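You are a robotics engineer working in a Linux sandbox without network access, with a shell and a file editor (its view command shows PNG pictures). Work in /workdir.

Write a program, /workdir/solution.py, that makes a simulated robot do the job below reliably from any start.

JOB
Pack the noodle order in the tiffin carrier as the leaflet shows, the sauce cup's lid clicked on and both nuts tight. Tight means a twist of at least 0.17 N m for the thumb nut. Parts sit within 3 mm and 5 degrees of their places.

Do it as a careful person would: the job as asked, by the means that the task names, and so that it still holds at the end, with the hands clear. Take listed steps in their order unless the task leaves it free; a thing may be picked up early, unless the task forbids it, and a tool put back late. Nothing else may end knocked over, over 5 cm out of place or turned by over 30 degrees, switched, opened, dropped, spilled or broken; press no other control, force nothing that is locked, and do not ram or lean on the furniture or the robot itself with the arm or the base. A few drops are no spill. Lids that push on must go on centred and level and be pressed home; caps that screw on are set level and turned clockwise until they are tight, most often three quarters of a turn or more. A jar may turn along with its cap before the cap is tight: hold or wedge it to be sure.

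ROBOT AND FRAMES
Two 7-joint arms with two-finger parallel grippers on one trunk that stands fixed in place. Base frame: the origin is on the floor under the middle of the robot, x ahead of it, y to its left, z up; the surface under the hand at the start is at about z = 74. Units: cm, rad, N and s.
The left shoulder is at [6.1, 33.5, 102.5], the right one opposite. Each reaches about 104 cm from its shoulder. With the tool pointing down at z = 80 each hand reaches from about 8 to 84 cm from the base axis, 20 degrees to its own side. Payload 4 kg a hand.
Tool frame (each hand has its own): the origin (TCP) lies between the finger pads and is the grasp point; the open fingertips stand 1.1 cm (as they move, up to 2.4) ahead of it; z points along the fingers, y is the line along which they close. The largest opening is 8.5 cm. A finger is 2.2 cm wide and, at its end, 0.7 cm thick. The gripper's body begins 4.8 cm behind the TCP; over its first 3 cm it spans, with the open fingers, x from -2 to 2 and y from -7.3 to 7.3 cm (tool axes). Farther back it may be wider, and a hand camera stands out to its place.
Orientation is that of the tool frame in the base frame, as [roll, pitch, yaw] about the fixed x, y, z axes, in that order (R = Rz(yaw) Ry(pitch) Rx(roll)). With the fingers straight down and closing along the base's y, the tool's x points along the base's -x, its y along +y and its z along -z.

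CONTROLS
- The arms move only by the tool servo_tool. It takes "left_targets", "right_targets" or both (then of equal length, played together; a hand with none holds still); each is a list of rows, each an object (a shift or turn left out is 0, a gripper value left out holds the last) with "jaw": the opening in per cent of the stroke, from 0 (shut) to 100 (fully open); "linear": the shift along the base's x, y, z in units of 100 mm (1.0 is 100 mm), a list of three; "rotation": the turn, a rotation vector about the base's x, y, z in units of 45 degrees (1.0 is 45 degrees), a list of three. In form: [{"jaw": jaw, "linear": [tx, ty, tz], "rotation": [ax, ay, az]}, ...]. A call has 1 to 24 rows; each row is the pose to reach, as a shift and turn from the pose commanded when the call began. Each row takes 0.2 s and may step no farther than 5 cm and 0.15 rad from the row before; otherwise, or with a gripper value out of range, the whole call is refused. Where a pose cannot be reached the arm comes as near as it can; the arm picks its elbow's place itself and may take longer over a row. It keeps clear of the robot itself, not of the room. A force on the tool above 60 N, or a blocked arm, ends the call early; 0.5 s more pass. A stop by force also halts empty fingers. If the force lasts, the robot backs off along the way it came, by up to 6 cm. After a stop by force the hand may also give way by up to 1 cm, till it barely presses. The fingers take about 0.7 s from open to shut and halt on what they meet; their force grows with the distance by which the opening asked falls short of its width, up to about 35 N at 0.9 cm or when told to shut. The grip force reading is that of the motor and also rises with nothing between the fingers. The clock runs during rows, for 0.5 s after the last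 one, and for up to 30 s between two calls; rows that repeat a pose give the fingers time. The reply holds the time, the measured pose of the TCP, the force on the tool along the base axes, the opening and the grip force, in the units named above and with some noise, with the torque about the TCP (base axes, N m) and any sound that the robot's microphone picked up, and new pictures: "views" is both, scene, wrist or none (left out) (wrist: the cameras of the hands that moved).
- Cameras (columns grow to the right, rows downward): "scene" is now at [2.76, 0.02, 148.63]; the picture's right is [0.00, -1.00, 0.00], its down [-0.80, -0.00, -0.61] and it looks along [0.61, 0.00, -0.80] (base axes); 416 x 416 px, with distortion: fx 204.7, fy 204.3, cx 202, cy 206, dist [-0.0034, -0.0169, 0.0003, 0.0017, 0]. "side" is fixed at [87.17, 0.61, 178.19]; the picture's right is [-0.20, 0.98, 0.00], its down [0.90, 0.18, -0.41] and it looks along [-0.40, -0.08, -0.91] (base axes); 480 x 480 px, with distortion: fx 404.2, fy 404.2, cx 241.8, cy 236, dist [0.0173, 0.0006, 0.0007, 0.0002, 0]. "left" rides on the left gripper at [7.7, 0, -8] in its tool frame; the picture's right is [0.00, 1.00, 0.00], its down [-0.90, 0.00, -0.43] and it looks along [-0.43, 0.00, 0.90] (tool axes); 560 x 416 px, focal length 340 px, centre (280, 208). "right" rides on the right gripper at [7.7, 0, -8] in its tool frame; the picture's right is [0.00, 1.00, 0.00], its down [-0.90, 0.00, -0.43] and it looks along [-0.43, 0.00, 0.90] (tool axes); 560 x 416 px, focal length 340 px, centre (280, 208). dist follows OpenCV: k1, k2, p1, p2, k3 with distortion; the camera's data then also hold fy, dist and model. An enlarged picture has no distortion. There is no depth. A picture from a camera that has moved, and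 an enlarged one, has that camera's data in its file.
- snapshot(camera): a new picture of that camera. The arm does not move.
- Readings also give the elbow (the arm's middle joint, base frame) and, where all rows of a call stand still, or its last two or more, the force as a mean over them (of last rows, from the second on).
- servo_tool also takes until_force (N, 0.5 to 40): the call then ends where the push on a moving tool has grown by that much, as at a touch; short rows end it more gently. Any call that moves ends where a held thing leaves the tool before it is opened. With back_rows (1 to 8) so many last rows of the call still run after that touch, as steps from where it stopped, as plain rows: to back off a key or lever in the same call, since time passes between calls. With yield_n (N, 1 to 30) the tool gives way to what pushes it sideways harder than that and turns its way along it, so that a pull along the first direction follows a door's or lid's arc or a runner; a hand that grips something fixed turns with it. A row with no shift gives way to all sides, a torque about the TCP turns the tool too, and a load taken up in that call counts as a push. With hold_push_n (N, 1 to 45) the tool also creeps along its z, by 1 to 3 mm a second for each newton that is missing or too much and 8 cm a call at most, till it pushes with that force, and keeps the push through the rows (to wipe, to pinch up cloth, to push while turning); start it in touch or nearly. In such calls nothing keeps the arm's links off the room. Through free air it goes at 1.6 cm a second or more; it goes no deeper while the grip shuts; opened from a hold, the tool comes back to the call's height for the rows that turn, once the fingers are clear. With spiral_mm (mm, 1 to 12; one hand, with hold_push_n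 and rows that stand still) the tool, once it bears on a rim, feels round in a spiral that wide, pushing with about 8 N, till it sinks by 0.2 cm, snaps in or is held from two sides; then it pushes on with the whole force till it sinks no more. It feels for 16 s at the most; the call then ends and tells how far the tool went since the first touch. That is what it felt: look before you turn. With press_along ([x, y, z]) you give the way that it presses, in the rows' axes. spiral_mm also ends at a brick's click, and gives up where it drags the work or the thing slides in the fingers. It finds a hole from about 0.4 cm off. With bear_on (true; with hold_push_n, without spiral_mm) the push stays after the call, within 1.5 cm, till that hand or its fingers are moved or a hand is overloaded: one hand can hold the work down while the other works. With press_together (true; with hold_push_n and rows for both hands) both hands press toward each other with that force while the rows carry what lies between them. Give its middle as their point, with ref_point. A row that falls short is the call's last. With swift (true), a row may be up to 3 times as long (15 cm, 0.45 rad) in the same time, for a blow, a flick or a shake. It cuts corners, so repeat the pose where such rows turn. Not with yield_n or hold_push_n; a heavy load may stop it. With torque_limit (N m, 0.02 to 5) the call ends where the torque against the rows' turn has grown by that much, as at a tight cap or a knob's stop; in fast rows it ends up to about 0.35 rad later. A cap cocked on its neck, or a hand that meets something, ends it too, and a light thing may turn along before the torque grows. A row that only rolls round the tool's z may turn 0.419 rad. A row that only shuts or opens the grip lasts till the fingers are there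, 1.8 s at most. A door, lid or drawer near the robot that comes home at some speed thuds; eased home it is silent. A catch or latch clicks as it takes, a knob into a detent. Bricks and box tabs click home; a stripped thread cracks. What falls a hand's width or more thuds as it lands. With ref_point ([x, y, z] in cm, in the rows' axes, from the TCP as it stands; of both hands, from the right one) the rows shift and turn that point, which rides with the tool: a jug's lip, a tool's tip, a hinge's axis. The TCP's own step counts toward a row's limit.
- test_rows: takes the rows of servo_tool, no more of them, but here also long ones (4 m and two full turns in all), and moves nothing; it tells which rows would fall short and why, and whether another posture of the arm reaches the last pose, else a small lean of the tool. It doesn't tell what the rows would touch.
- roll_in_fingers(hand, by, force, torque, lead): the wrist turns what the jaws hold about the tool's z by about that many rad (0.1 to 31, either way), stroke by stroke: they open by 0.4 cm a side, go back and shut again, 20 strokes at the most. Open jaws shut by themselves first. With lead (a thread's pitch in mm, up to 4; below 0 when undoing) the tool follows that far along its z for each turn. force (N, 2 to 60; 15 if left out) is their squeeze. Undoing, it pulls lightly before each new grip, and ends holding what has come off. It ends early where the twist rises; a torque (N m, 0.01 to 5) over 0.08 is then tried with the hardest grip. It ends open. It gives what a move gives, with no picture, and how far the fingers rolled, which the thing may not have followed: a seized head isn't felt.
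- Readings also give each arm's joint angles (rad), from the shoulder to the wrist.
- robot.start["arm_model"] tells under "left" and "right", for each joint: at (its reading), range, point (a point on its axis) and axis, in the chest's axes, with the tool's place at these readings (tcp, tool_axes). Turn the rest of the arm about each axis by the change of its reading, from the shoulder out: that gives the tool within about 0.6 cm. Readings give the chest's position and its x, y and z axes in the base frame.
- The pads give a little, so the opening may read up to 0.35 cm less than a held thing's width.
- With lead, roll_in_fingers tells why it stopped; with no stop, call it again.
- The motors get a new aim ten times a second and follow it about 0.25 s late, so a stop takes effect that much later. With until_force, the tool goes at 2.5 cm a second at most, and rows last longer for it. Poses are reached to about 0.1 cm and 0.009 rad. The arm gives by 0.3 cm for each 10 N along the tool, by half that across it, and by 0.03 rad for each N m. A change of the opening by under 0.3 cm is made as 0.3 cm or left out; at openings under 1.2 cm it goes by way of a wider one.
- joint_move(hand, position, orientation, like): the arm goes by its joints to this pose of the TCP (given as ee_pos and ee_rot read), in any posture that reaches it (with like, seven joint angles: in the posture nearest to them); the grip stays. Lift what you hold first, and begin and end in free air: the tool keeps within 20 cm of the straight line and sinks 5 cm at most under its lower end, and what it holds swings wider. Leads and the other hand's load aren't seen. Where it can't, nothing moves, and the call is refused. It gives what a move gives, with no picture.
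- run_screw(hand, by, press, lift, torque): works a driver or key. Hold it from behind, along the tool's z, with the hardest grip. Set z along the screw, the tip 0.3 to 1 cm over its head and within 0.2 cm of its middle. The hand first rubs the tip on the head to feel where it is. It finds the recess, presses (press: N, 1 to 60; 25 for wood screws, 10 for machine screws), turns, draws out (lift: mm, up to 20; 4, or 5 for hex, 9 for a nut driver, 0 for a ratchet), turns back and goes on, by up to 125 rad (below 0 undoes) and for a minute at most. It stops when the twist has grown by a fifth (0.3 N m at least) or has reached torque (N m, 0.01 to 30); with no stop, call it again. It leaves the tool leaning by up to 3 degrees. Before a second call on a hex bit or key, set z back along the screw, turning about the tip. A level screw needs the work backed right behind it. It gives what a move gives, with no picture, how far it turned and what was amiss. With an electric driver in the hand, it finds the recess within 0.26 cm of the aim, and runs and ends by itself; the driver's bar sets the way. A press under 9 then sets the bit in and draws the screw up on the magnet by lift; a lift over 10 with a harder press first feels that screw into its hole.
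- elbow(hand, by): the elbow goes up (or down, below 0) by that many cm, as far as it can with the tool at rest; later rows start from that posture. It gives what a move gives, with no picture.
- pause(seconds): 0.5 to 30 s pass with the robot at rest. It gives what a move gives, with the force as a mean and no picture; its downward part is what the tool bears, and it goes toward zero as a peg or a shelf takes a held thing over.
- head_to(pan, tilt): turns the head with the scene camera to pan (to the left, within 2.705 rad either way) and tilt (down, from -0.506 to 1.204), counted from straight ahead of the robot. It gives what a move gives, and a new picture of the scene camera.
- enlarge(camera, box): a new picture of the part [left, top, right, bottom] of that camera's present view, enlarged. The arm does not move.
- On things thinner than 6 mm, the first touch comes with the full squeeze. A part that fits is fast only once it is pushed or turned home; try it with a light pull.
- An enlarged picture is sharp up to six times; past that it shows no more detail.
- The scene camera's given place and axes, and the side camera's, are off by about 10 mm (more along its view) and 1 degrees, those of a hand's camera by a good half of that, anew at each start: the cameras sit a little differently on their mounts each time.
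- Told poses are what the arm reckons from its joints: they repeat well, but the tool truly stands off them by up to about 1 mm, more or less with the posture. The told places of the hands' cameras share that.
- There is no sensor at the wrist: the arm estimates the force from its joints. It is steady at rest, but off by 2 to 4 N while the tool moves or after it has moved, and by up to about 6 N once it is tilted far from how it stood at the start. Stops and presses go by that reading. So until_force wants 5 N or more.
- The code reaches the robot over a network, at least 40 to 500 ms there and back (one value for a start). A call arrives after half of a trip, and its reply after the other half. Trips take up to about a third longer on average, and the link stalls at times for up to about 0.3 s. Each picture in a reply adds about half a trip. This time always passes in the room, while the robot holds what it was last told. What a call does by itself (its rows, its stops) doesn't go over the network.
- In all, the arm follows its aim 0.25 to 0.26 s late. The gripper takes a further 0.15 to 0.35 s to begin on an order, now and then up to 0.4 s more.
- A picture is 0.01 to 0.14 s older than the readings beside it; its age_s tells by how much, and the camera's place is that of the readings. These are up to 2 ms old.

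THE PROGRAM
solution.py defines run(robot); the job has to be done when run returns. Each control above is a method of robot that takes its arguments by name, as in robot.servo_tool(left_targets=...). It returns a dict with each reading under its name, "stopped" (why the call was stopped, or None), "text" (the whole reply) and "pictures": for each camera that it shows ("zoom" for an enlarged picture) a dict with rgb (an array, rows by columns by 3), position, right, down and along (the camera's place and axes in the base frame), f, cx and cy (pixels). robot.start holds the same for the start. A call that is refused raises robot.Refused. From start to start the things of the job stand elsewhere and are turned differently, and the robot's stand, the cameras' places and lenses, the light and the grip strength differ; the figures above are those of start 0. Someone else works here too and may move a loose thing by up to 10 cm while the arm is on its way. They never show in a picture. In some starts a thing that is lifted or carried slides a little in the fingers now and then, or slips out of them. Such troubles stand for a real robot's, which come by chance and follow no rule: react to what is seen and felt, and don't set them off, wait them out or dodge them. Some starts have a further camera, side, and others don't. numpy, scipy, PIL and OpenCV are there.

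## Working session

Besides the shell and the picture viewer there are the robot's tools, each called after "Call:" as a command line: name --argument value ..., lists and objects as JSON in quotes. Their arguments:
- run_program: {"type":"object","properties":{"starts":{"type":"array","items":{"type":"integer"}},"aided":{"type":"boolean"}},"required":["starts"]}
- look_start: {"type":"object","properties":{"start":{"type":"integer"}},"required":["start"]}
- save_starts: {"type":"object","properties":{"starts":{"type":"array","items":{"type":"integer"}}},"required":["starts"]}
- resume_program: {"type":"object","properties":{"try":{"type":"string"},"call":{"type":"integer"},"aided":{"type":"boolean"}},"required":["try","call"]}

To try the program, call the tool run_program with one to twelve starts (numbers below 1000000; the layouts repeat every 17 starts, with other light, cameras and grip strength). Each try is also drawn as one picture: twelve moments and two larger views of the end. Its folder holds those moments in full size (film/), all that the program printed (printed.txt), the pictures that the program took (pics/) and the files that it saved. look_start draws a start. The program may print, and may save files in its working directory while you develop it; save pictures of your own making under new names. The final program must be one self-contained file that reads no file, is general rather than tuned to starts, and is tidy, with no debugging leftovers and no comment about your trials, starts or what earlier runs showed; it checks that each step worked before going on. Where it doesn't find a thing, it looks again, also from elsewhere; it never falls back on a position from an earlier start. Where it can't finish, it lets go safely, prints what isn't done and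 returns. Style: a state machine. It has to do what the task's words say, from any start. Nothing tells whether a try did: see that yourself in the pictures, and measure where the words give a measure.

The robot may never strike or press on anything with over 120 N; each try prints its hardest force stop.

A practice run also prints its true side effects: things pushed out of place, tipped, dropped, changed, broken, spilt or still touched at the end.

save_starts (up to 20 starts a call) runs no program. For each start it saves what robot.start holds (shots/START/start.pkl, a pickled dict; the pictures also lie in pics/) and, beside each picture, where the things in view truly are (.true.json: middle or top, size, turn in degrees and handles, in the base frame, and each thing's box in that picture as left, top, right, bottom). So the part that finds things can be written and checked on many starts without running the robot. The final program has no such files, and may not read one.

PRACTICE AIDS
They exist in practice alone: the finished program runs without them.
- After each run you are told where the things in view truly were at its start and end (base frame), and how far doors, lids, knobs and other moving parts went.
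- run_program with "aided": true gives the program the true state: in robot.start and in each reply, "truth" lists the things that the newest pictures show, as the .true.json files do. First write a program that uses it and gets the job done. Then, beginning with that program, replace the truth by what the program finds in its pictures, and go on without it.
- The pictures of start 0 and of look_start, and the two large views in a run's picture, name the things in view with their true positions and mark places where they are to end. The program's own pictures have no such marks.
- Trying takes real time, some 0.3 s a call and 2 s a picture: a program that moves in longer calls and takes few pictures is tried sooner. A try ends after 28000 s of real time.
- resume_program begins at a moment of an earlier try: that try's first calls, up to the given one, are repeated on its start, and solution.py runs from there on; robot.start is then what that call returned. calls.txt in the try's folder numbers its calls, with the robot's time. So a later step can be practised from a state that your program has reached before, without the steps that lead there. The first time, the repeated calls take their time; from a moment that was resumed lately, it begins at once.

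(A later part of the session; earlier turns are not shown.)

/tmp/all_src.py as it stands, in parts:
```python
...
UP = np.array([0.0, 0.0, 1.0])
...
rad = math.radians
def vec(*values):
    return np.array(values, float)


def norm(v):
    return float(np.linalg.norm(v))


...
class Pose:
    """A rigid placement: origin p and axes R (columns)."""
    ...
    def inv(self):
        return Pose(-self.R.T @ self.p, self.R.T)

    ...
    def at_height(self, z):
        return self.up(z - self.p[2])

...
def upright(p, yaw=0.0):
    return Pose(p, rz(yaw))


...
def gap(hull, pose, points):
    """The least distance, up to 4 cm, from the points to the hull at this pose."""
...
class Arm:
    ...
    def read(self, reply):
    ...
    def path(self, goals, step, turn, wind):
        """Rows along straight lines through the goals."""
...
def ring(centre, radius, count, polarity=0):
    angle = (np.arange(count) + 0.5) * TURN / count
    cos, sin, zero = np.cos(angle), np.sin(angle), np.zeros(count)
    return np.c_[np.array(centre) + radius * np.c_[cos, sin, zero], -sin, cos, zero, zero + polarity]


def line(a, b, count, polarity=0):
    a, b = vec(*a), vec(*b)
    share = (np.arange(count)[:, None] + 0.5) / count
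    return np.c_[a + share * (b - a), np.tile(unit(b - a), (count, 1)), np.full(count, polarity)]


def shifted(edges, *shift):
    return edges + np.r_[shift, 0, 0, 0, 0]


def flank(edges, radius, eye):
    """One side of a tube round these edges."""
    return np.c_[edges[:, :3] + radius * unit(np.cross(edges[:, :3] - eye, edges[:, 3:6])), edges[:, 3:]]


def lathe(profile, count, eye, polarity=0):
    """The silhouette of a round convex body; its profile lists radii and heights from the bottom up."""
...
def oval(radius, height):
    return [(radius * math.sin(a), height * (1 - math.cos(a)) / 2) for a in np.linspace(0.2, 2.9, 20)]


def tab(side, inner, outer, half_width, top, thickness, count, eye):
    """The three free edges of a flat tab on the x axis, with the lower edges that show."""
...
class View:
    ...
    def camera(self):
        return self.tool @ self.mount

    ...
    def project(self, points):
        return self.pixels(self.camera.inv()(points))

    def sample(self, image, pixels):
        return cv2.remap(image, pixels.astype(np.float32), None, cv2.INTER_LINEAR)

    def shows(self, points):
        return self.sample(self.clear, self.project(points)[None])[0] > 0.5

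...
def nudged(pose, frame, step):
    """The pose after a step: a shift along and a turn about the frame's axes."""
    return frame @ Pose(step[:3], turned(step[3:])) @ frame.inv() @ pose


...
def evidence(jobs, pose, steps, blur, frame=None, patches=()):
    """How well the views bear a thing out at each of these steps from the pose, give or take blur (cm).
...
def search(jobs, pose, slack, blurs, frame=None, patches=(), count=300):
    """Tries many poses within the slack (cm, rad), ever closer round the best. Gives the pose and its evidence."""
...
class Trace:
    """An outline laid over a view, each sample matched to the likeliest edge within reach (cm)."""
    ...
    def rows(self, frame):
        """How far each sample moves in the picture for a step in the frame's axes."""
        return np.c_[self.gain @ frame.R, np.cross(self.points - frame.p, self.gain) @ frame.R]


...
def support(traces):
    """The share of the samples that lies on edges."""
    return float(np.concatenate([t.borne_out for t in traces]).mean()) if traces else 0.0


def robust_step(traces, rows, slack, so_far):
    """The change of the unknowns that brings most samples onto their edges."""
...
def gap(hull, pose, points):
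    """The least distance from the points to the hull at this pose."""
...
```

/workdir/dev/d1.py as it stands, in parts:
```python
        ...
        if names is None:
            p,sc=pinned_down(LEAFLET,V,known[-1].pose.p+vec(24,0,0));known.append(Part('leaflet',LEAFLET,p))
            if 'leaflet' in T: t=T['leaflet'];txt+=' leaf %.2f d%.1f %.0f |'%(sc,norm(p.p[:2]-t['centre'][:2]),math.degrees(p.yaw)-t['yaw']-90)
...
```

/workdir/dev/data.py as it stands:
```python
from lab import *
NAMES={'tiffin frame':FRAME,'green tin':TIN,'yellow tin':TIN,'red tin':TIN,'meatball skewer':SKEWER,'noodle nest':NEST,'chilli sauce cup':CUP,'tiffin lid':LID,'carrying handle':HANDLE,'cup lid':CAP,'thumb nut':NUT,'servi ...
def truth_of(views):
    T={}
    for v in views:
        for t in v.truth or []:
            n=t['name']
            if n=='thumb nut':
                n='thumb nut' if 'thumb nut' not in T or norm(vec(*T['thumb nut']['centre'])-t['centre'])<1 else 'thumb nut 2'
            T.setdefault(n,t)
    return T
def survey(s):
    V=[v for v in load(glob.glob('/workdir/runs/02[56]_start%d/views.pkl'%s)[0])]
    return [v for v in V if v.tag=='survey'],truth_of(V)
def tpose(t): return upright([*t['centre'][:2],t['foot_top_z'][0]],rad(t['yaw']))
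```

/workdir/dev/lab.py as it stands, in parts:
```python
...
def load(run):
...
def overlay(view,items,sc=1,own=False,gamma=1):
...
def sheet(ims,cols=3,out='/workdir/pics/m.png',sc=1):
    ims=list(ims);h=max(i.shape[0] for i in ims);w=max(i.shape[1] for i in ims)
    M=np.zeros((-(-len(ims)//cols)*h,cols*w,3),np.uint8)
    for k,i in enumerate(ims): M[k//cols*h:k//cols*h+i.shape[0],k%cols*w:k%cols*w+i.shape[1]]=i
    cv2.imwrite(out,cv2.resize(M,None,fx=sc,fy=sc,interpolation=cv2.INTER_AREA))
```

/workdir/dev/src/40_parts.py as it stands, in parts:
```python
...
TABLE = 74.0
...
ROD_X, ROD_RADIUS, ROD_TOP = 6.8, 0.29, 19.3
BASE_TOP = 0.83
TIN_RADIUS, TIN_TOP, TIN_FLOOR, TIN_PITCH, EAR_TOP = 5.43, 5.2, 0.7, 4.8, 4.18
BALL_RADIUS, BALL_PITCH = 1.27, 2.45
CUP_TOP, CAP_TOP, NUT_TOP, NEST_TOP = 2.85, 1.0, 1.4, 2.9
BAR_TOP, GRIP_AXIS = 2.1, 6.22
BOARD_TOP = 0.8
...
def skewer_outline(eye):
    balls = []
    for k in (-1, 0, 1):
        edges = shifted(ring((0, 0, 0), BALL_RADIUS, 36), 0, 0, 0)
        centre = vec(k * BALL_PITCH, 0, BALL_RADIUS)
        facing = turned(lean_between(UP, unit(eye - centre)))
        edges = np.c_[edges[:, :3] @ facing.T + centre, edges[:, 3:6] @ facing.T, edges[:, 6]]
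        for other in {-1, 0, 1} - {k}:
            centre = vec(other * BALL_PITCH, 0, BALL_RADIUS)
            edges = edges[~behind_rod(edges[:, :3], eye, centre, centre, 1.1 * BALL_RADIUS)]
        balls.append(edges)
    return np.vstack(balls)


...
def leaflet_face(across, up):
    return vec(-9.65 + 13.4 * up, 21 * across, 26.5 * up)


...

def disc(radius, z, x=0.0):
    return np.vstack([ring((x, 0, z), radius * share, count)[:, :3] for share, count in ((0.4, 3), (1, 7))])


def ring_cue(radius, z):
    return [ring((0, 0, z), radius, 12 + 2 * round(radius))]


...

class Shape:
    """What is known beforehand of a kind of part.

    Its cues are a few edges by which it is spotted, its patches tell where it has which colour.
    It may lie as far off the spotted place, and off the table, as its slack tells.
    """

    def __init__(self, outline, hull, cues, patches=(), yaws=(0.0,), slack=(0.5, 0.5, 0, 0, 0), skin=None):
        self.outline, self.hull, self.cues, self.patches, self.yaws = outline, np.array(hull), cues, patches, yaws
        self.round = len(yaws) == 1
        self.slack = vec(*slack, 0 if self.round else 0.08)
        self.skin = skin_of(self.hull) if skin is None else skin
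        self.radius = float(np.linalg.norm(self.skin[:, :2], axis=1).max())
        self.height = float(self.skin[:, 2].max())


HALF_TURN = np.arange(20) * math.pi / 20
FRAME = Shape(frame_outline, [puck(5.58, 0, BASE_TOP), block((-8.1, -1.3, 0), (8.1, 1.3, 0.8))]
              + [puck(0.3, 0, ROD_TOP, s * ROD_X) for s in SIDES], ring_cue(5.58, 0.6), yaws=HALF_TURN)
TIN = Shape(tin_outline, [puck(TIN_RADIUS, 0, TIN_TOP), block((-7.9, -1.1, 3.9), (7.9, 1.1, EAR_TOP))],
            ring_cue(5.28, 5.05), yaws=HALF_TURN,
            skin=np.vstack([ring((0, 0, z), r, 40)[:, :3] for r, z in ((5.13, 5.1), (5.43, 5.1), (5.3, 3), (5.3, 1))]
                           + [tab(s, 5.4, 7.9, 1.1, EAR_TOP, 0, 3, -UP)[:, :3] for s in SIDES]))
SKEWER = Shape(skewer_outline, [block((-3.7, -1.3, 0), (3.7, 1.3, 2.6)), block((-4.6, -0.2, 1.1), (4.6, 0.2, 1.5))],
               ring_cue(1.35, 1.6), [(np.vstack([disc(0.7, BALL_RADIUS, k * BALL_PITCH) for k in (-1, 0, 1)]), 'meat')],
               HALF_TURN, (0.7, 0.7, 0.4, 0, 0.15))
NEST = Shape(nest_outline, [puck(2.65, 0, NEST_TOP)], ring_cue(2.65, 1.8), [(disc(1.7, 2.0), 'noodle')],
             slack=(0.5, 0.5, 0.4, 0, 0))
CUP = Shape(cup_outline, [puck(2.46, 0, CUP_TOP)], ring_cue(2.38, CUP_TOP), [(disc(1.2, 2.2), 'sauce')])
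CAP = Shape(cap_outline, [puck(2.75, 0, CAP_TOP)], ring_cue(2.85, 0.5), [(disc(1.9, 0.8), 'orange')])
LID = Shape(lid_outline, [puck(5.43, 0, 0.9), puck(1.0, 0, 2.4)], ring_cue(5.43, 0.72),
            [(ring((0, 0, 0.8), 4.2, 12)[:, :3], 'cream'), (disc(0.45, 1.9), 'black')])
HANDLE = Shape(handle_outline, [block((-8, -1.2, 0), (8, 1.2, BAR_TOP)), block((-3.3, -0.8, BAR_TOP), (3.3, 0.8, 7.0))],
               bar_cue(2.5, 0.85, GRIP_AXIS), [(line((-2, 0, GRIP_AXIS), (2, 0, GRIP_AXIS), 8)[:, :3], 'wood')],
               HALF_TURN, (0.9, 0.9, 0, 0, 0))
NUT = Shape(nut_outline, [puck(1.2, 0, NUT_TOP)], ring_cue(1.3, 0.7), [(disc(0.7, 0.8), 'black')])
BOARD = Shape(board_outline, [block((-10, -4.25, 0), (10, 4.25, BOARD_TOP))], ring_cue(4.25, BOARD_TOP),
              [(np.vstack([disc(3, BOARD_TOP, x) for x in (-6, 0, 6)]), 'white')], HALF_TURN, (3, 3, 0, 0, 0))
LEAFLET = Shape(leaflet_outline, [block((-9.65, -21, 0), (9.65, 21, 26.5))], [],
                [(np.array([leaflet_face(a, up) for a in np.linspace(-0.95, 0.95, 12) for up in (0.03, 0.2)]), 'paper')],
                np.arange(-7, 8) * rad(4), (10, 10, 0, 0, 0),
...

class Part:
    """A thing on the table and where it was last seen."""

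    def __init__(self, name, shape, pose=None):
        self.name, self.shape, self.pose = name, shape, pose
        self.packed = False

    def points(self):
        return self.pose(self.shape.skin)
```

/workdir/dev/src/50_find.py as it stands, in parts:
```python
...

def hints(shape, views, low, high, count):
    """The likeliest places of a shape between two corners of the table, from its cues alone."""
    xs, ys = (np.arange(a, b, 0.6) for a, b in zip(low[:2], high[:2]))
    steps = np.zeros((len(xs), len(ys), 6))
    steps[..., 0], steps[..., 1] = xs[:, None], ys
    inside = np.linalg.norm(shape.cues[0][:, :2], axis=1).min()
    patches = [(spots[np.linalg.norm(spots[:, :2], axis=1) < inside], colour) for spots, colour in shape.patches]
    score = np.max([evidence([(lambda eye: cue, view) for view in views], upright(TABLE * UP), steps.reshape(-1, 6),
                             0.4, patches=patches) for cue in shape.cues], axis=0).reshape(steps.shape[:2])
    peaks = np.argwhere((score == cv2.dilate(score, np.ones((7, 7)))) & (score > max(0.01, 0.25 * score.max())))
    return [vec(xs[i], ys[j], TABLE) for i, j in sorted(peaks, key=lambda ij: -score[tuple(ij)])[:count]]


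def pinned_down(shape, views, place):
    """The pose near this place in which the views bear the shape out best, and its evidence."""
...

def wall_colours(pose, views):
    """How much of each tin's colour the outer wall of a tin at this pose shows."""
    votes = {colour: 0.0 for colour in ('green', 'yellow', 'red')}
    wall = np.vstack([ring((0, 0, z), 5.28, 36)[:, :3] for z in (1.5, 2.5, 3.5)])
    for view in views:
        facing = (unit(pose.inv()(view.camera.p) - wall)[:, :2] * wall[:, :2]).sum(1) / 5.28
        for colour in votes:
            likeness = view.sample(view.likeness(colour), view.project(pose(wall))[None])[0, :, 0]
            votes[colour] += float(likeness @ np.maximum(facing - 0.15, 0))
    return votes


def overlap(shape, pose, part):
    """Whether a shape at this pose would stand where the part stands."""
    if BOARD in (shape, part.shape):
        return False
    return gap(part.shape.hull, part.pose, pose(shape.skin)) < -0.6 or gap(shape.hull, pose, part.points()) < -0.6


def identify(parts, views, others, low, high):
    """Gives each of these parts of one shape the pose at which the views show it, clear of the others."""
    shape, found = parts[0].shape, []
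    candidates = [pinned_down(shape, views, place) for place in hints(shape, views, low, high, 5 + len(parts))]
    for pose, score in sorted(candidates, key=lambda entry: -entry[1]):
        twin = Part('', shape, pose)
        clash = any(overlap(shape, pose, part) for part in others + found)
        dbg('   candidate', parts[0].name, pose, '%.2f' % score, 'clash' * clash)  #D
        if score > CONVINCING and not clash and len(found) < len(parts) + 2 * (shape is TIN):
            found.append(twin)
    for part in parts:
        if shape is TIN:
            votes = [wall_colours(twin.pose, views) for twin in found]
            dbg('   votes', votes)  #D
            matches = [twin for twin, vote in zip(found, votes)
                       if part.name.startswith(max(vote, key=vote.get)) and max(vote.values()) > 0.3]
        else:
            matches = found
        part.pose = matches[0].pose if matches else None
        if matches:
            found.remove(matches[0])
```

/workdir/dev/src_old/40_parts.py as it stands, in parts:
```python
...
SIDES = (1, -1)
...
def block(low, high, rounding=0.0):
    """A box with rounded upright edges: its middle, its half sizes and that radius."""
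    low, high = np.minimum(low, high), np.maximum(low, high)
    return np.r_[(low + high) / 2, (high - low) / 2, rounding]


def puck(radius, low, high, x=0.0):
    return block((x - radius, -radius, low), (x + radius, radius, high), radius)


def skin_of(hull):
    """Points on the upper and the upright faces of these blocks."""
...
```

View /workdir/pics/m.png

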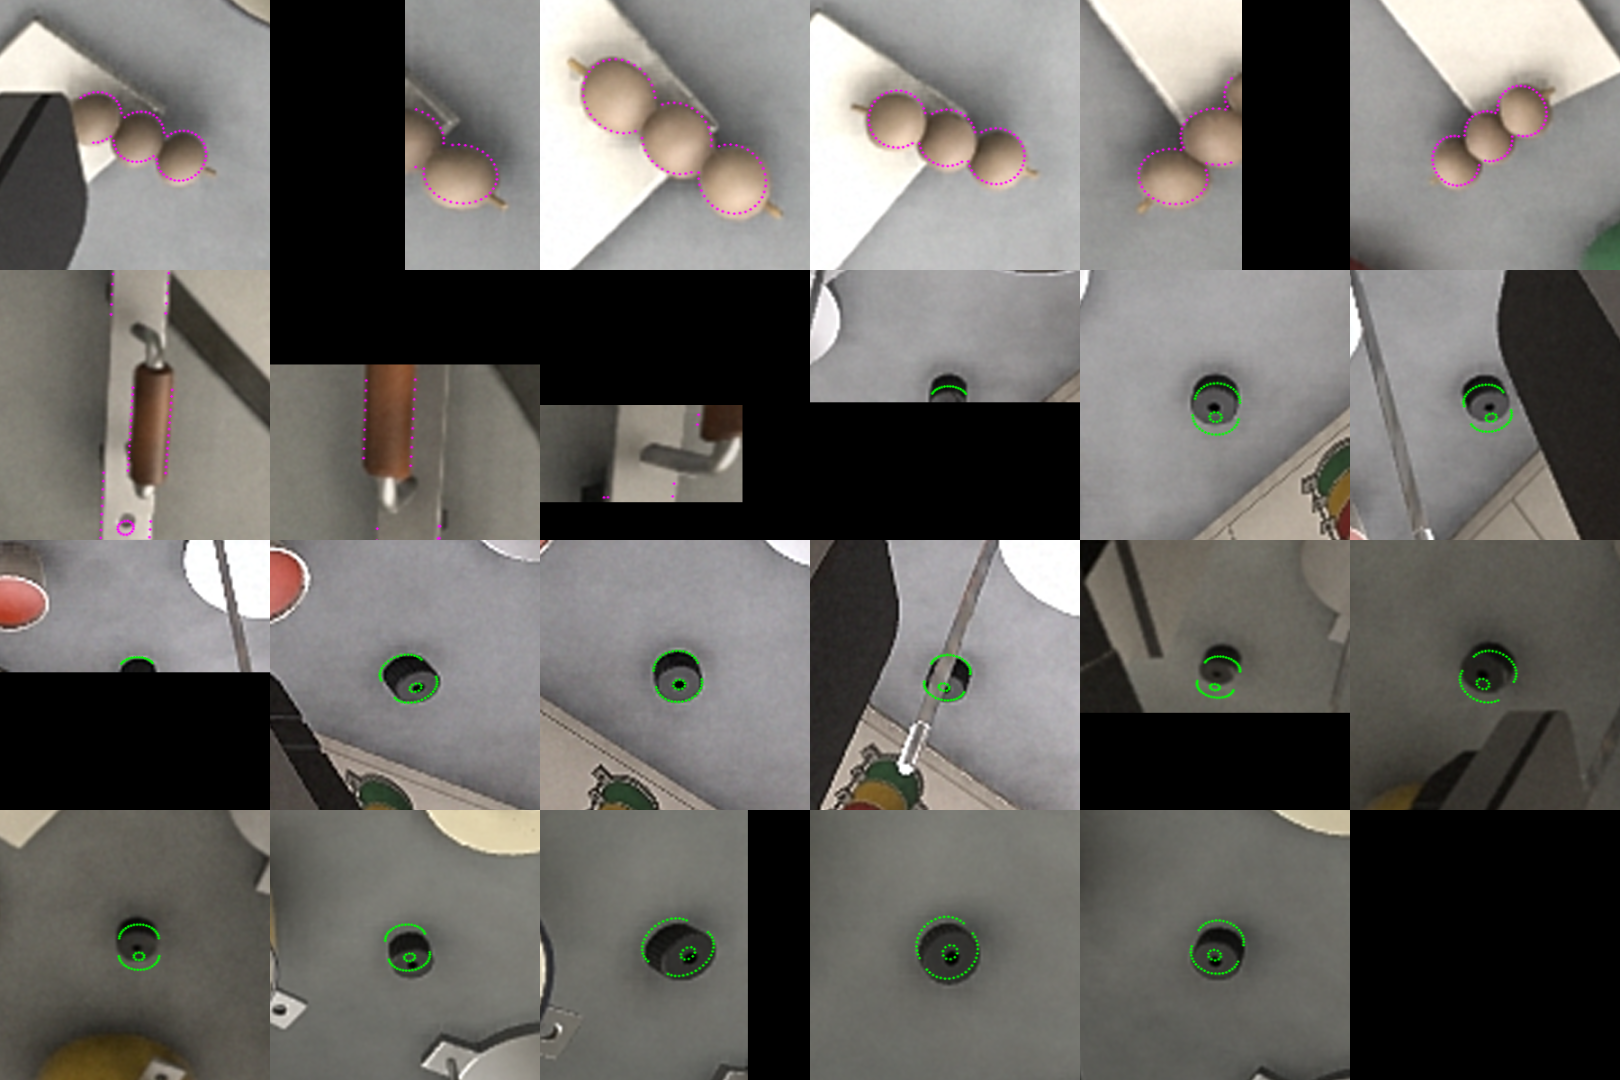

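```bash
cd /workdir/dev; python3 - <<'E'
s=open('/workdir/dev/src/40_parts.py').read()
a=s.index('def ring_cue(');b=s.index('class Part')
s=s[:a]+'''class Shape:
    """What is known beforehand of a kind of part.

    Its patches tell where it has which colour, the first of them in its middle; one without is spotted
    by a ring. Its slack tells how far it may lie off level, where it can lie on the board.
    """

    def __init__(self, outline, hull, patches=(), cue=None, yaws=(0.0,), slack=(0, 0, 0), skin=None):
        self.outline, self.hull, self.patches, self.cue, self.yaws = outline, np.array(hull), patches, cue, yaws
        self.round = len(yaws) == 1
        self.slack = vec(0.4, 0.4, *slack, 0 if self.round else 0.07)
        self.skin = skin_of(self.hull) if skin is None else skin
        self.radius = float(np.linalg.norm(self.skin[:, :2], axis=1).max())
        self.height = float(self.skin[:, 2].max())


HALF_TURN = np.arange(20) * math.pi / 20
FRAME = Shape(frame_outline, [puck(5.58, 0, BASE_TOP), block((-8.1, -1.3, 0), (8.1, 1.3, 0.8))]
              + [puck(0.3, 0, ROD_TOP, s * ROD_X) for s in SIDES], cue=ring((0, 0, 0.6), 5.58, 24), yaws=HALF_TURN)
TIN = Shape(tin_outline, [puck(TIN_RADIUS, 0, TIN_TOP), block((-7.9, -1.1, 3.9), (7.9, 1.1, EAR_TOP))],
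            cue=ring((0, 0, 5.05), 5.28, 24), yaws=HALF_TURN,
            skin=np.vstack([ring((0, 0, z), r, 40)[:, :3] for r, z in ((5.13, 5.1), (5.43, 5.1), (5.3, 3), (5.3, 1))]
                           + [tab(s, 5.4, 7.9, 1.1, EAR_TOP, 0, 3, -UP)[:, :3] for s in SIDES]))
SKEWER = Shape(skewer_outline, [block((-3.7, -1.3, 0), (3.7, 1.3, 2.6)), block((-4.6, -0.2, 1.1), (4.6, 0.2, 1.5))],
               [(np.vstack([disc(0.7, BALL_RADIUS, k * BALL_PITCH) for k in (-1, 0, 1)]), 'meat')],
               yaws=HALF_TURN, slack=(0.4, 0, 0.15))
NEST = Shape(nest_outline, [puck(2.65, 0, NEST_TOP)], [(disc(1.7, 2.0), 'noodle')], slack=(0.4, 0, 0))
CUP = Shape(cup_outline, [puck(2.46, 0, CUP_TOP)], [(disc(1.2, 2.2), 'sauce')])
CAP = Shape(cap_outline, [puck(2.75, 0, CAP_TOP)], [(disc(1.9, 0.8), 'orange')])
LID = Shape(lid_outline, [puck(5.43, 0, 0.9), puck(1.0, 0, 2.4)],
            [(disc(0.45, 1.9), 'black'), (ring((0, 0, 0.8), 4.2, 12)[:, :3], 'cream')])
HANDLE = Shape(handle_outline, [block((-8, -1.2, 0), (8, 1.2, BAR_TOP)), block((-3.3, -0.8, BAR_TOP), (3.3, 0.8, 7.0))],
               [(line((-2, 0, GRIP_AXIS), (2, 0, GRIP_AXIS), 8)[:, :3], 'wood')], yaws=HALF_TURN)
NUT = Shape(nut_outline, [puck(1.2, 0, NUT_TOP)], [(disc(0.7, 0.8), 'black')])
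BOARD = Shape(board_outline, [block((-10, -4.25, 0), (10, 4.25, BOARD_TOP))],
              [(np.vstack([disc(3, BOARD_TOP, x) for x in (-6, 0, 6)]), 'white')], yaws=HALF_TURN)
LEAFLET = Shape(leaflet_outline, [block((-9.65, -21, 0), (9.65, 21, 26.5))],
                [(np.array([leaflet_face(a, up) for a in np.linspace(-0.95, 0.95, 10) for up in (0.03, 0.2)]), 'paper')],
                yaws=np.arange(-7, 8) * rad(4), skin=leaflet_skin())


'''+s[b:]
s=s.replace('''def disc(radius''','''def leaflet_skin():
    face = [leaflet_face(across, up) for across in np.linspace(-1, 1, 31) for up in np.linspace(0, 1, 22)]
    ends = [leaflet_face(s, up) + vec(back, 0, 0) for s in SIDES for up in np.linspace(0, 1, 22)
            for back in np.arange(1.5, 19.3 * (1 - up) + 1, 1.5)]
    return np.array(face + ends)


def disc(radius''')
s=s.replace("edges = shifted(ring((0, 0, 0), BALL_RADIUS, 36), 0, 0, 0)","edges = ring((0, 0, 0), BALL_RADIUS, 36)")
open('/workdir/dev/src/40_parts.py','w').write(s)
s=open('/workdir/dev/src/50_find.py').read()
a=s.index('def hints(');b=s.index('def wall_colours')
s=s[:a]+'''def worth_trying(shape, views, cells):
    """At which of these places on the table the views show the shape's ring, or the colour of its middle."""
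    if shape.cue is not None:
        jobs = [(lambda eye: shape.cue, view) for view in views]
        score = evidence(jobs, upright((0, 0, 0)), np.c_[cells, 0 * cells], 0.4)
        return score > max(0.15, 0.4 * score.max())
    spots, colour = shape.patches[0]
    likeness, shown = sum(view.sample(view.likeness(colour), view.project(cells + spots.mean(0))[:, None])[:, 0]
                          for view in views).T
    return likeness > 0.3 * shown + 0.1


def candidates(shape, views, low, high, count):
    """The poses between two corners of the table in which the views bear the shape out best, with their evidence."""
    spacing = max(0.6, shape.radius / 12)
    xs, ys = (np.arange(a, b, spacing) for a, b in zip(low[:2], high[:2]))
    cells = np.array([(x, y, TABLE) for x in xs for y in ys])
    kept = np.ones(len(cells), bool) if shape is LEAFLET else worth_trying(shape, views, cells)
    if not kept.any():
        return []
    sketch = shape.outline(vec(0.1, 0.1, 60))
    sketch = sketch[::math.ceil(len(sketch) / 45)]
    jobs, steps = [(lambda eye: sketch, view) for view in views], np.c_[cells, 0 * cells][kept]
    scores = np.zeros((len(shape.yaws), len(cells)))
    scores[:, kept] = [evidence(jobs, upright((0, 0, 0), yaw), steps, 0.75 * spacing, patches=shape.patches)
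                       for yaw in shape.yaws]
    score = scores.max(0).reshape(len(xs), len(ys))
    peaks = np.flatnonzero((score == cv2.dilate(score, np.ones((7, 7)))) & (score > max(0.02, 0.25 * score.max())))
    found = []
    for peak in sorted(peaks, key=lambda k: -score.flat[k])[:count]:
        pose = upright(cells[peak], shape.yaws[scores[:, peak].argmax()])
        jobs = [(shape.outline, view) for view in views]
        found.append(search(jobs, pose, shape.slack, (0.4, 0.3, 0.25, 0.2), pose, shape.patches, 120))
    return sorted(found, key=lambda entry: -entry[1])


'''+s[b:]
s=s.replace('''    candidates = [pinned_down(shape, views, place) for place in hints(shape, views, low, high, 5 + len(parts))]
    for pose, score in sorted(candidates, key=lambda entry: -entry[1]):
''','''    for pose, score in candidates(shape, views, low, high, 4 + len(parts)):
''')
open('/workdir/dev/src/50_find.py','w').write(s)
s=open('/workdir/dev/d1.py').read()
s=s.replace("pinned_down(LEAFLET,V,known[-1].pose.p+vec(24,0,0))","candidates(LEAFLET,V,(70,-35),(110,30),1)[0]")
open('/workdir/dev/d1.py','w').write(s)
E
(python3 d1.py 17 18 19 20 21 22 23 24 25 > /tmp/a.txt & python3 d1.py 26 27 28 29 30 31 32 33 > /tmp/b.txt; wait); cat /tmp/a.txt /tmp/b.txt
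```

```text
17   lid .83/  tin .76 .74 .75/.23 rame .61/.35 leaf 0.59 d0.5 -0 | ndle .69/.32  cup .88/.31  lid .87/.29 nest .84/ ewer .46/.09  nut .68 .63/.34 oard .70/ 8s
18   lid .82/  tin .68 .70 .70/.19 rame .56/.23 leaf 0.69 d0.3 -0 | ndle .59/.37  cup .91/  lid .87/.27 nest .84/ ewer .47/.13  nut .74 .70/.31 oard .70/ 8s
19   lid .84/  tin .73 .67 .64/.21 rame .56/ ndle .65/.23  cup .83/.19  lid .85/.31 nest .79/ ewer .48/.18  nut .60 .59/.28 oard .67/ 8s
20   lid .83/  tin .79 .76 .75/ rame .68/ leaf 0.44 d1.4 1 | ndle .57/.30  cup .82/.33  lid .86/ nest .74/ ewer .39/.07  nut .69 .69/.34 oard .70/ 7s
21   lid .78/  tin .70 .71 .73/.19 rame .61/.23 leaf 0.61 d0.4 -0 | ndle .62/.34  cup .80/.38  lid .87/.16 nest .88/ ewer .45/.08  nut .71 .64/.39 oard .55/ 7s
22   lid .92/  tin .77 .77 .74/ rame .69/.30 leaf 0.55 d0.5 0 | ndle .62/.31  cup .90/.43  lid .84/.17 nest .87/ ewer .52/.08  nut .70 .70/.37 oard .62/ 6s
23   lid .89/  tin .75 .74 .77/.21 rame .66/ leaf 0.57 d0.4 -1 | ndle .70/.32  cup .87/.32  lid .89/ nest .86/ ewer .51/  nut .78 .74/.30 oard .61/ 6s
24   lid .79/  tin .72 .74 .72/.19 rame .57/.22 leaf 0.54 d0.4 -0 | ndle .58/.36  cup .87/  lid .83/.32 nest .82/ ewer .43/.07  nut .70 .69/.37 oard .56/ 8s
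25   lid .75/  tin .67 .72 .76/.19 rame .58/.37 leaf 0.64 d0.2 -0 | ndle .61/.32  cup .76/.19  lid .89/.30 nest .84/ ewer .58/.09  nut .69 .64/.34 oard .84/ 7s
26   lid .85/  tin .73 .73 .70/.19 rame .55/.18 leaf 0.47 d0.6 1 | ndle .52/.36  cup .83/  lid .77/.30 nest .81/ ewer .45/.07  nut .71 .51/.37 oard .77/ 8s
27   lid .94/  tin .72 .76 .76/.26 rame .64/ leaf 0.59 d0.6 -0 | ndle .65/.30  cup .76/.24  lid .90/.23 nest .87/ ewer .41/.12  nut .77 .73/.34 oard .56/ 7s
28   lid .63/  tin .69 .71 .71/.23 rame .53/.17 leaf 0.55 d0.2 1 | ndle .62/.35  cup .60 BAD(0.9,0)/.32  lid .87/.21 nest .76/ ewer .48/  nut .65 .65/.31 oard .60/ 7s
29   lid .88/  tin .72 .76 .71/.25 rame .62/.16 leaf 0.59 d0.3 -1 | ndle .64/.24  cup .76/.50  lid .69/.35 nest .88/ ewer .54/.11  nut .75 .69/.41 oard .63/ 8s
30   lid .76/  tin .74 .73 .73/.19 rame .59/.33 leaf 0.61 d0.1 -0 | ndle .65/.28  cup .65/.29  lid .86/ nest .70/ ewer .49/  nut .66 .45/.32 oard .50 BAD(0.8,0)/ 7s
31   lid .78/  tin .67 .71 .77/.20 rame .52/.33 leaf 0.66 d0.3 0 | ndle .60/.34  cup .77 BAD(0.7,0)/.76  lid .87/.29 nest .85/ ewer .49/.08  nut .71 .70/.35 oard .66/ 7s
32   lid .79/  tin .64 .66 .65/.22 rame .51/ leaf 0.50 d0.9 2 | ndle .72/.30  cup .88/.50  lid .85/.21 nest .88/ ewer .51/.09  nut .60 .50/.29 oard .52/ 8s
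33   lid .94/  tin .77 .71 .77/.23 rame .69/.31 leaf 0.53 d0.4 -0 | ndle .62/.30  cup .86/.26  lid .92/ nest .88/ ewer .52/.07  nut .74 .71/.34 oard .64/ 7s
```

```bash
cd /workdir/dev; python3 - <<'E'
s=open('/workdir/dev/src/50_find.py').read()
a=s.index('def overlap(');b=s.index('def identify')
s=s[:a]+'''def overlap(one, other):
    """Whether two parts would stand in each other."""
    if BOARD in (one.shape, other.shape):
        return False
    return any(gap(a.shape.hull, a.pose, b.pose(b.shape.hull[:1, :3])) < 0 or gap(a.shape.hull, a.pose, b.points()) < -0.7
               for a, b in ((one, other), (other, one)))


'''+s[b:]
s=s.replace("overlap(shape, pose, part)","overlap(twin, part)")
open('/workdir/dev/src/50_find.py','w').write(s)
s=open('/workdir/dev/src/40_parts.py').read()
s=s.replace("block((-9.65, -21, 0), (9.65, 21, 26.5))","block((-9.65, -21, 0), (25, 21, 26.5))")
open('/workdir/dev/src/40_parts.py','w').write(s)
E
cat > dims.py <<'E'
from data import *
def dims(make,par,groups,slack,reaches=(.3,.2,.1,.06,.04,.03,.03),pslack=.2):
    # groups: list of [pose, views]; joint fit of params and poses
    par=np.array(par,float);n=len(par);sofar=np.zeros(n+6*len(groups))
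    for reach in reaches:
        TR=[];RW=[]
        for gi,(pose,views) in enumerate(groups):
            for v in views:
                o=make(*par);t=Trace(o,pose,v,reach)
                if len(t.points)<4: continue
                eye=pose.inv()(v.camera.p);e0=o(eye);ok=v.shows(pose(e0[:,:3]));R=np.zeros((ok.sum(),len(sofar)))
                for k in range(n):
                    e1=make(*(par+1e-5*np.eye(n)[k]))(eye)
                    if len(e1)==len(e0): R[:,k]=np.clip((((e1-e0)[ok,:3]@pose.R.T)*t.gain).sum(1)/1e-5,-500,500)
                R[:,n+6*gi:n+6*gi+6]=t.rows(Pose(pose.p));TR.append(t);RW.append(R)
        st=robust_step(TR,RW,[pslack]*n+list(slack)*len(groups),sofar);sofar+=st;par+=st[:n]
        for gi,g in enumerate(groups): g[0]=nudged(g[0],Pose(g[0].p),st[n+6*gi:n+6*gi+6])
    print('par',par,'support %.2f'%support(TR));return par
def tr(v,name,h=None):
    c=[t for t in v.truth if t['name']==name]
    t=min(c,key=lambda t:norm(v.tool.p-t['centre']));return upright([*t['centre'][:2],t['foot_top_z'][0] if h is None else t['centre'][2]-h/2],rad(t['yaw']))
E
cat > /tmp/t1.py <<'E'
import sys;sys.path.insert(0,'/workdir/dev')
from dims import *
V=load('016');W=load('017');X=load('012')
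print([(i,v.tag,int(v.f)) for i,v in enumerate(X)])
def make(rt,rr,zc,zl,rs):
    def o(eye):
        E=[]
        for s in SIDES:
            c=vec(s*ROD_X,0,0)
            E+=[ring(c+ROD_TOP*UP,rt,16),shifted(lathe([(rr,zl),(rr,zc),(rt,ROD_TOP)],20,eye-c),*c)]
            E+=[flank(line(c+zl*UP,c+zc*UP,12),k*rr,eye) for k in SIDES]+[flank(line(c+14*UP,c+(zl-.1)*UP,12),k*rs,eye) for k in SIDES]
        return np.vstack(E)
    return o
G=[]
for i in (14,34,54):
    p=tr(V[i],'tiffin frame').at_height(74);p,_=search([(make(.2,.3,19.15,17.4,.29),v) for v in V[i+1:i+3]],p,[.2,.2,0,0,0,.02],(.1,.06,.04,.03,.02));G.append([p,V[i+1:i+3]])
par=dims(make,[.2,.3,19.15,17.4,.29],G,[1,1,0,0,0,.1],(.1,.06,.04,.03,.02,.02,.015))
print([g[0] for g in G])
sheet([overlay(v,[(make(*par),g[0])]) for g in G for v in g[1]],3)
E
python3 /tmp/t1.py
```

```text
[(0, 'pads', 862), (1, 'pads', 862), (2, 'pads', 1055), (3, 'survey', 340), (4, 'survey', 340), (5, 'survey', 340), (6, 'survey', 340), (7, 'green tin', 340), (8, 'red tin', 340), (9, 'carrying handle', 340), (10, 'pads', 862), (11, 'pads', 862), (12, 'pads', 1055), (13, 'survey', 340), (14, 'survey', 340), (15, 'survey', 340), (16, 'survey', 340), (17, 'tiffin frame', 340), (18, 'yellow tin', 340), (19, 'meatball skewer', 340), (20, 'noodle nest', 340), (21, 'chilli sauce cup', 340), (22, 'tiffin lid', 340), (23, 'cup lid', 340), (24, 'thumb nut41', 340), (25, 'thumb nut28', 340)]
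par [ 0.2    0.298 19.044 17.103  0.296] support 0.84
[<61.87 -5.20 74.00 yaw -93.4 tilt 0.0>, <61.90 -5.28 74.00 yaw -93.2 tilt 0.0>, <61.85 -5.22 74.00 yaw -93.4 tilt 0.0>]
```

View /workdir/pics/m.png

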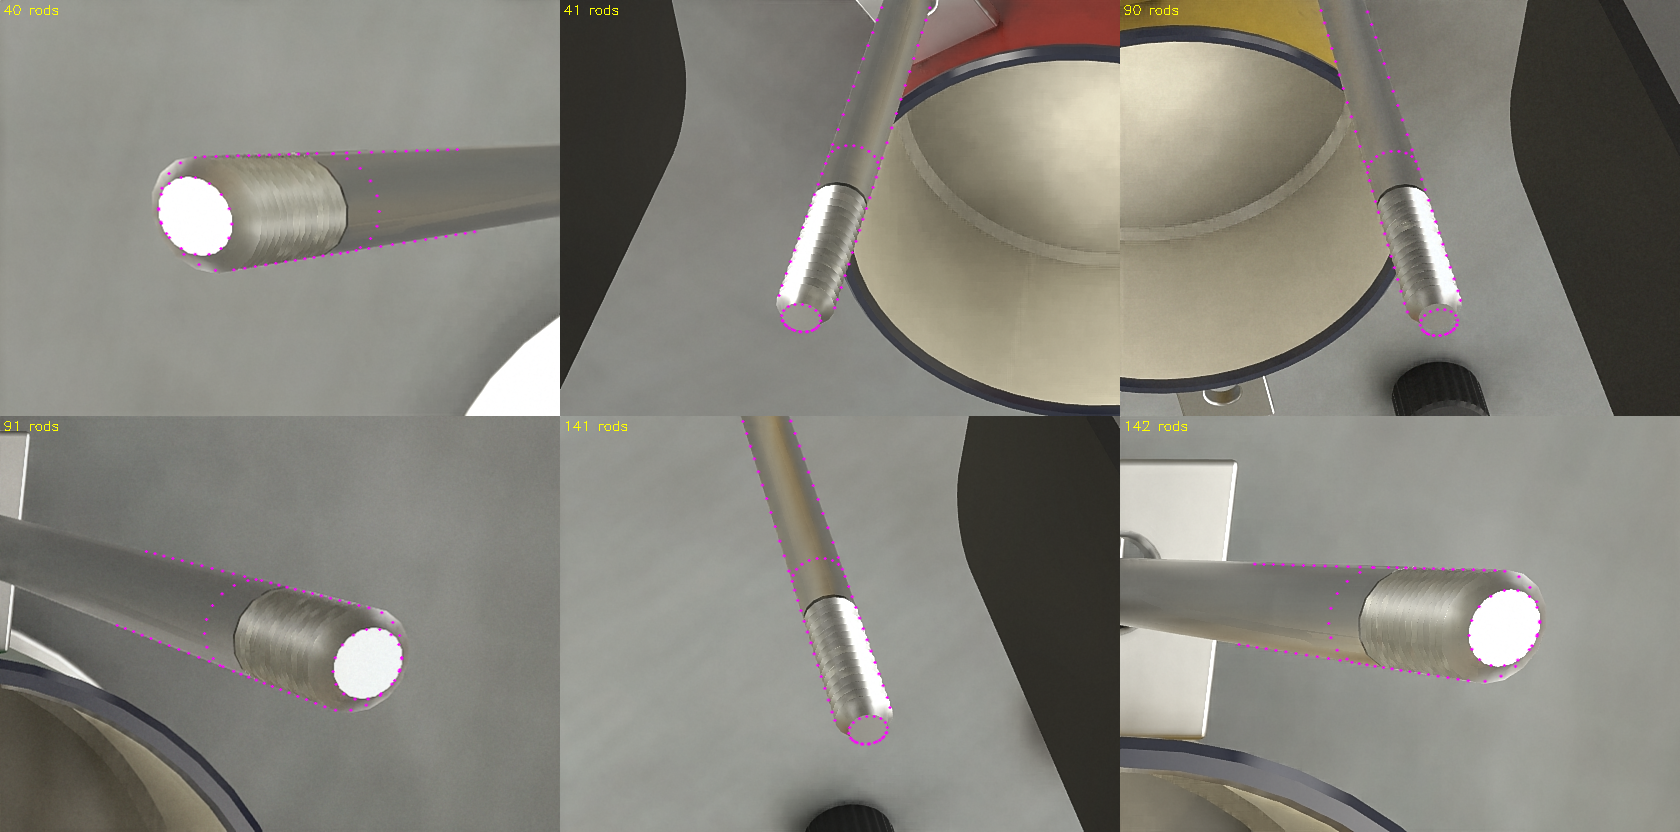

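```bash
cd /workdir/dev; sed -i 's/19.15,17.4/19.18,17.72/g' /tmp/t1.py; python3 /tmp/t1.py | tail -2; cat > /tmp/t2.py <<'E'
import sys;sys.path.insert(0,'/workdir/dev')
from dims import *
V=load('016');W=load('017');U=load('014');X=load('012');ims=[]
def do(make,par,G,slack,s0=[.2,.2,0,0,0,0],**k):
    for g in G: g[0],_=search([(make(*par),v) for v in g[1]],g[0],s0,(.15,.1,.06,.04))
    par=dims(make,par,G,slack,**k);print([g[0] for g in G])
    for g in G[:2]:
        for v in g[1][-2:]: ims.append(overlay(v,[(make(*par),g[0])],gamma=.7))
print('lid');do(lambda R,z,R2,z2,r,k0,k1:lambda e:np.vstack([lathe([(R2,z2),(R,z)],80,e),lathe([(r,k0),(r,k1)],24,e,1)]),[5.43,.72,5.43,.5,1.0,1.0,2.3],[[tr(V[84],'tiffin lid'),V[84:86]]],[1,1,0,0,0,0])
print('cup');do(lambda R,r,z,rb,zb,rt:lambda e:np.vstack([ring((0,0,z),R,48,-1),ring((0,0,z),r,48,1),(lambda E:E[E[:,2]<1])(lathe([(rb,zb),(rt,2.7)],40,e))]),[2.46,2.3,2.85,2.0,.05,2.4],[[tr(V[67],'chilli sauce cup'),V[67:69]]],[1,1,0,0,0,0])
print('cap');do(lambda R,z0,z1:lambda e:lathe([(R,z0),(R,z1)],60,e),[2.75,.02,.9],[[tr(V[74],'cup lid'),V[74:76]]],[1,1,0,0,0,0])
print('nut');do(lambda R,z0,z1,r,zt:lambda e:np.vstack([lathe([(R,z0),(R,z1)],40,e,1),ring((0,0,zt),r,16,1)]),[1.19,.1,1.3,.31,1.4],[[tr(W[15],'thumb nut'),W[15:17]]],[1,1,0,0,0,0])
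print('nest');do(lambda R,h:lambda e:lathe(oval(R,h),48,e),[2.65,2.9],[[tr(V[47],'noodle nest',2.9),V[47:49]]],[1,1,.2,.3,.3,0],[.2,.2,.1,.2,.2,0])
print('skewer');do(lambda a:skewer_outline,[0],[[tr(V[27],'meatball skewer'),V[27:29]]],[1,1,.2,0,.1,.1],[.2,.2,.1,0,0,.05])
sheet(ims,4,sc=.85)
E
python3 /tmp/t2.py
```

```text
par [ 0.2    0.299 19.048 17.722  0.297] support 0.92
[<61.87 -5.20 74.00 yaw -93.4 tilt 0.0>, <61.90 -5.28 74.00 yaw -93.2 tilt 0.0>, <61.85 -5.22 74.00 yaw -93.4 tilt 0.0>]
lid
par [5.372 0.874 5.382 0.633 1.024 1.189 2.297] support 0.99
[<44.39 -24.67 74.00 yaw 158.0 tilt 0.0>]
cup
par [ 2.451  2.306  2.778  2.048 -0.024  2.4  ] support 1.00
[<52.02 -41.47 74.00 yaw -110.0 tilt 0.0>]
cap
par [ 2.757 -0.045  0.831] support 0.98
[<75.40 -33.59 74.00 yaw 173.0 tilt 0.0>]
nut
par [ 1.218 -0.045  1.124  0.336  1.244] support 1.00
[<67.82 -37.91 74.00 yaw -28.0 tilt 0.0>]
nest
par [2.677 3.014] support 0.99
[<50.86 -5.92 74.46 yaw -115.4 tilt 9.7>]
skewer
par [0.] support 0.62
[<37.02 11.84 74.48 yaw -78.7 tilt 0.8>]
```

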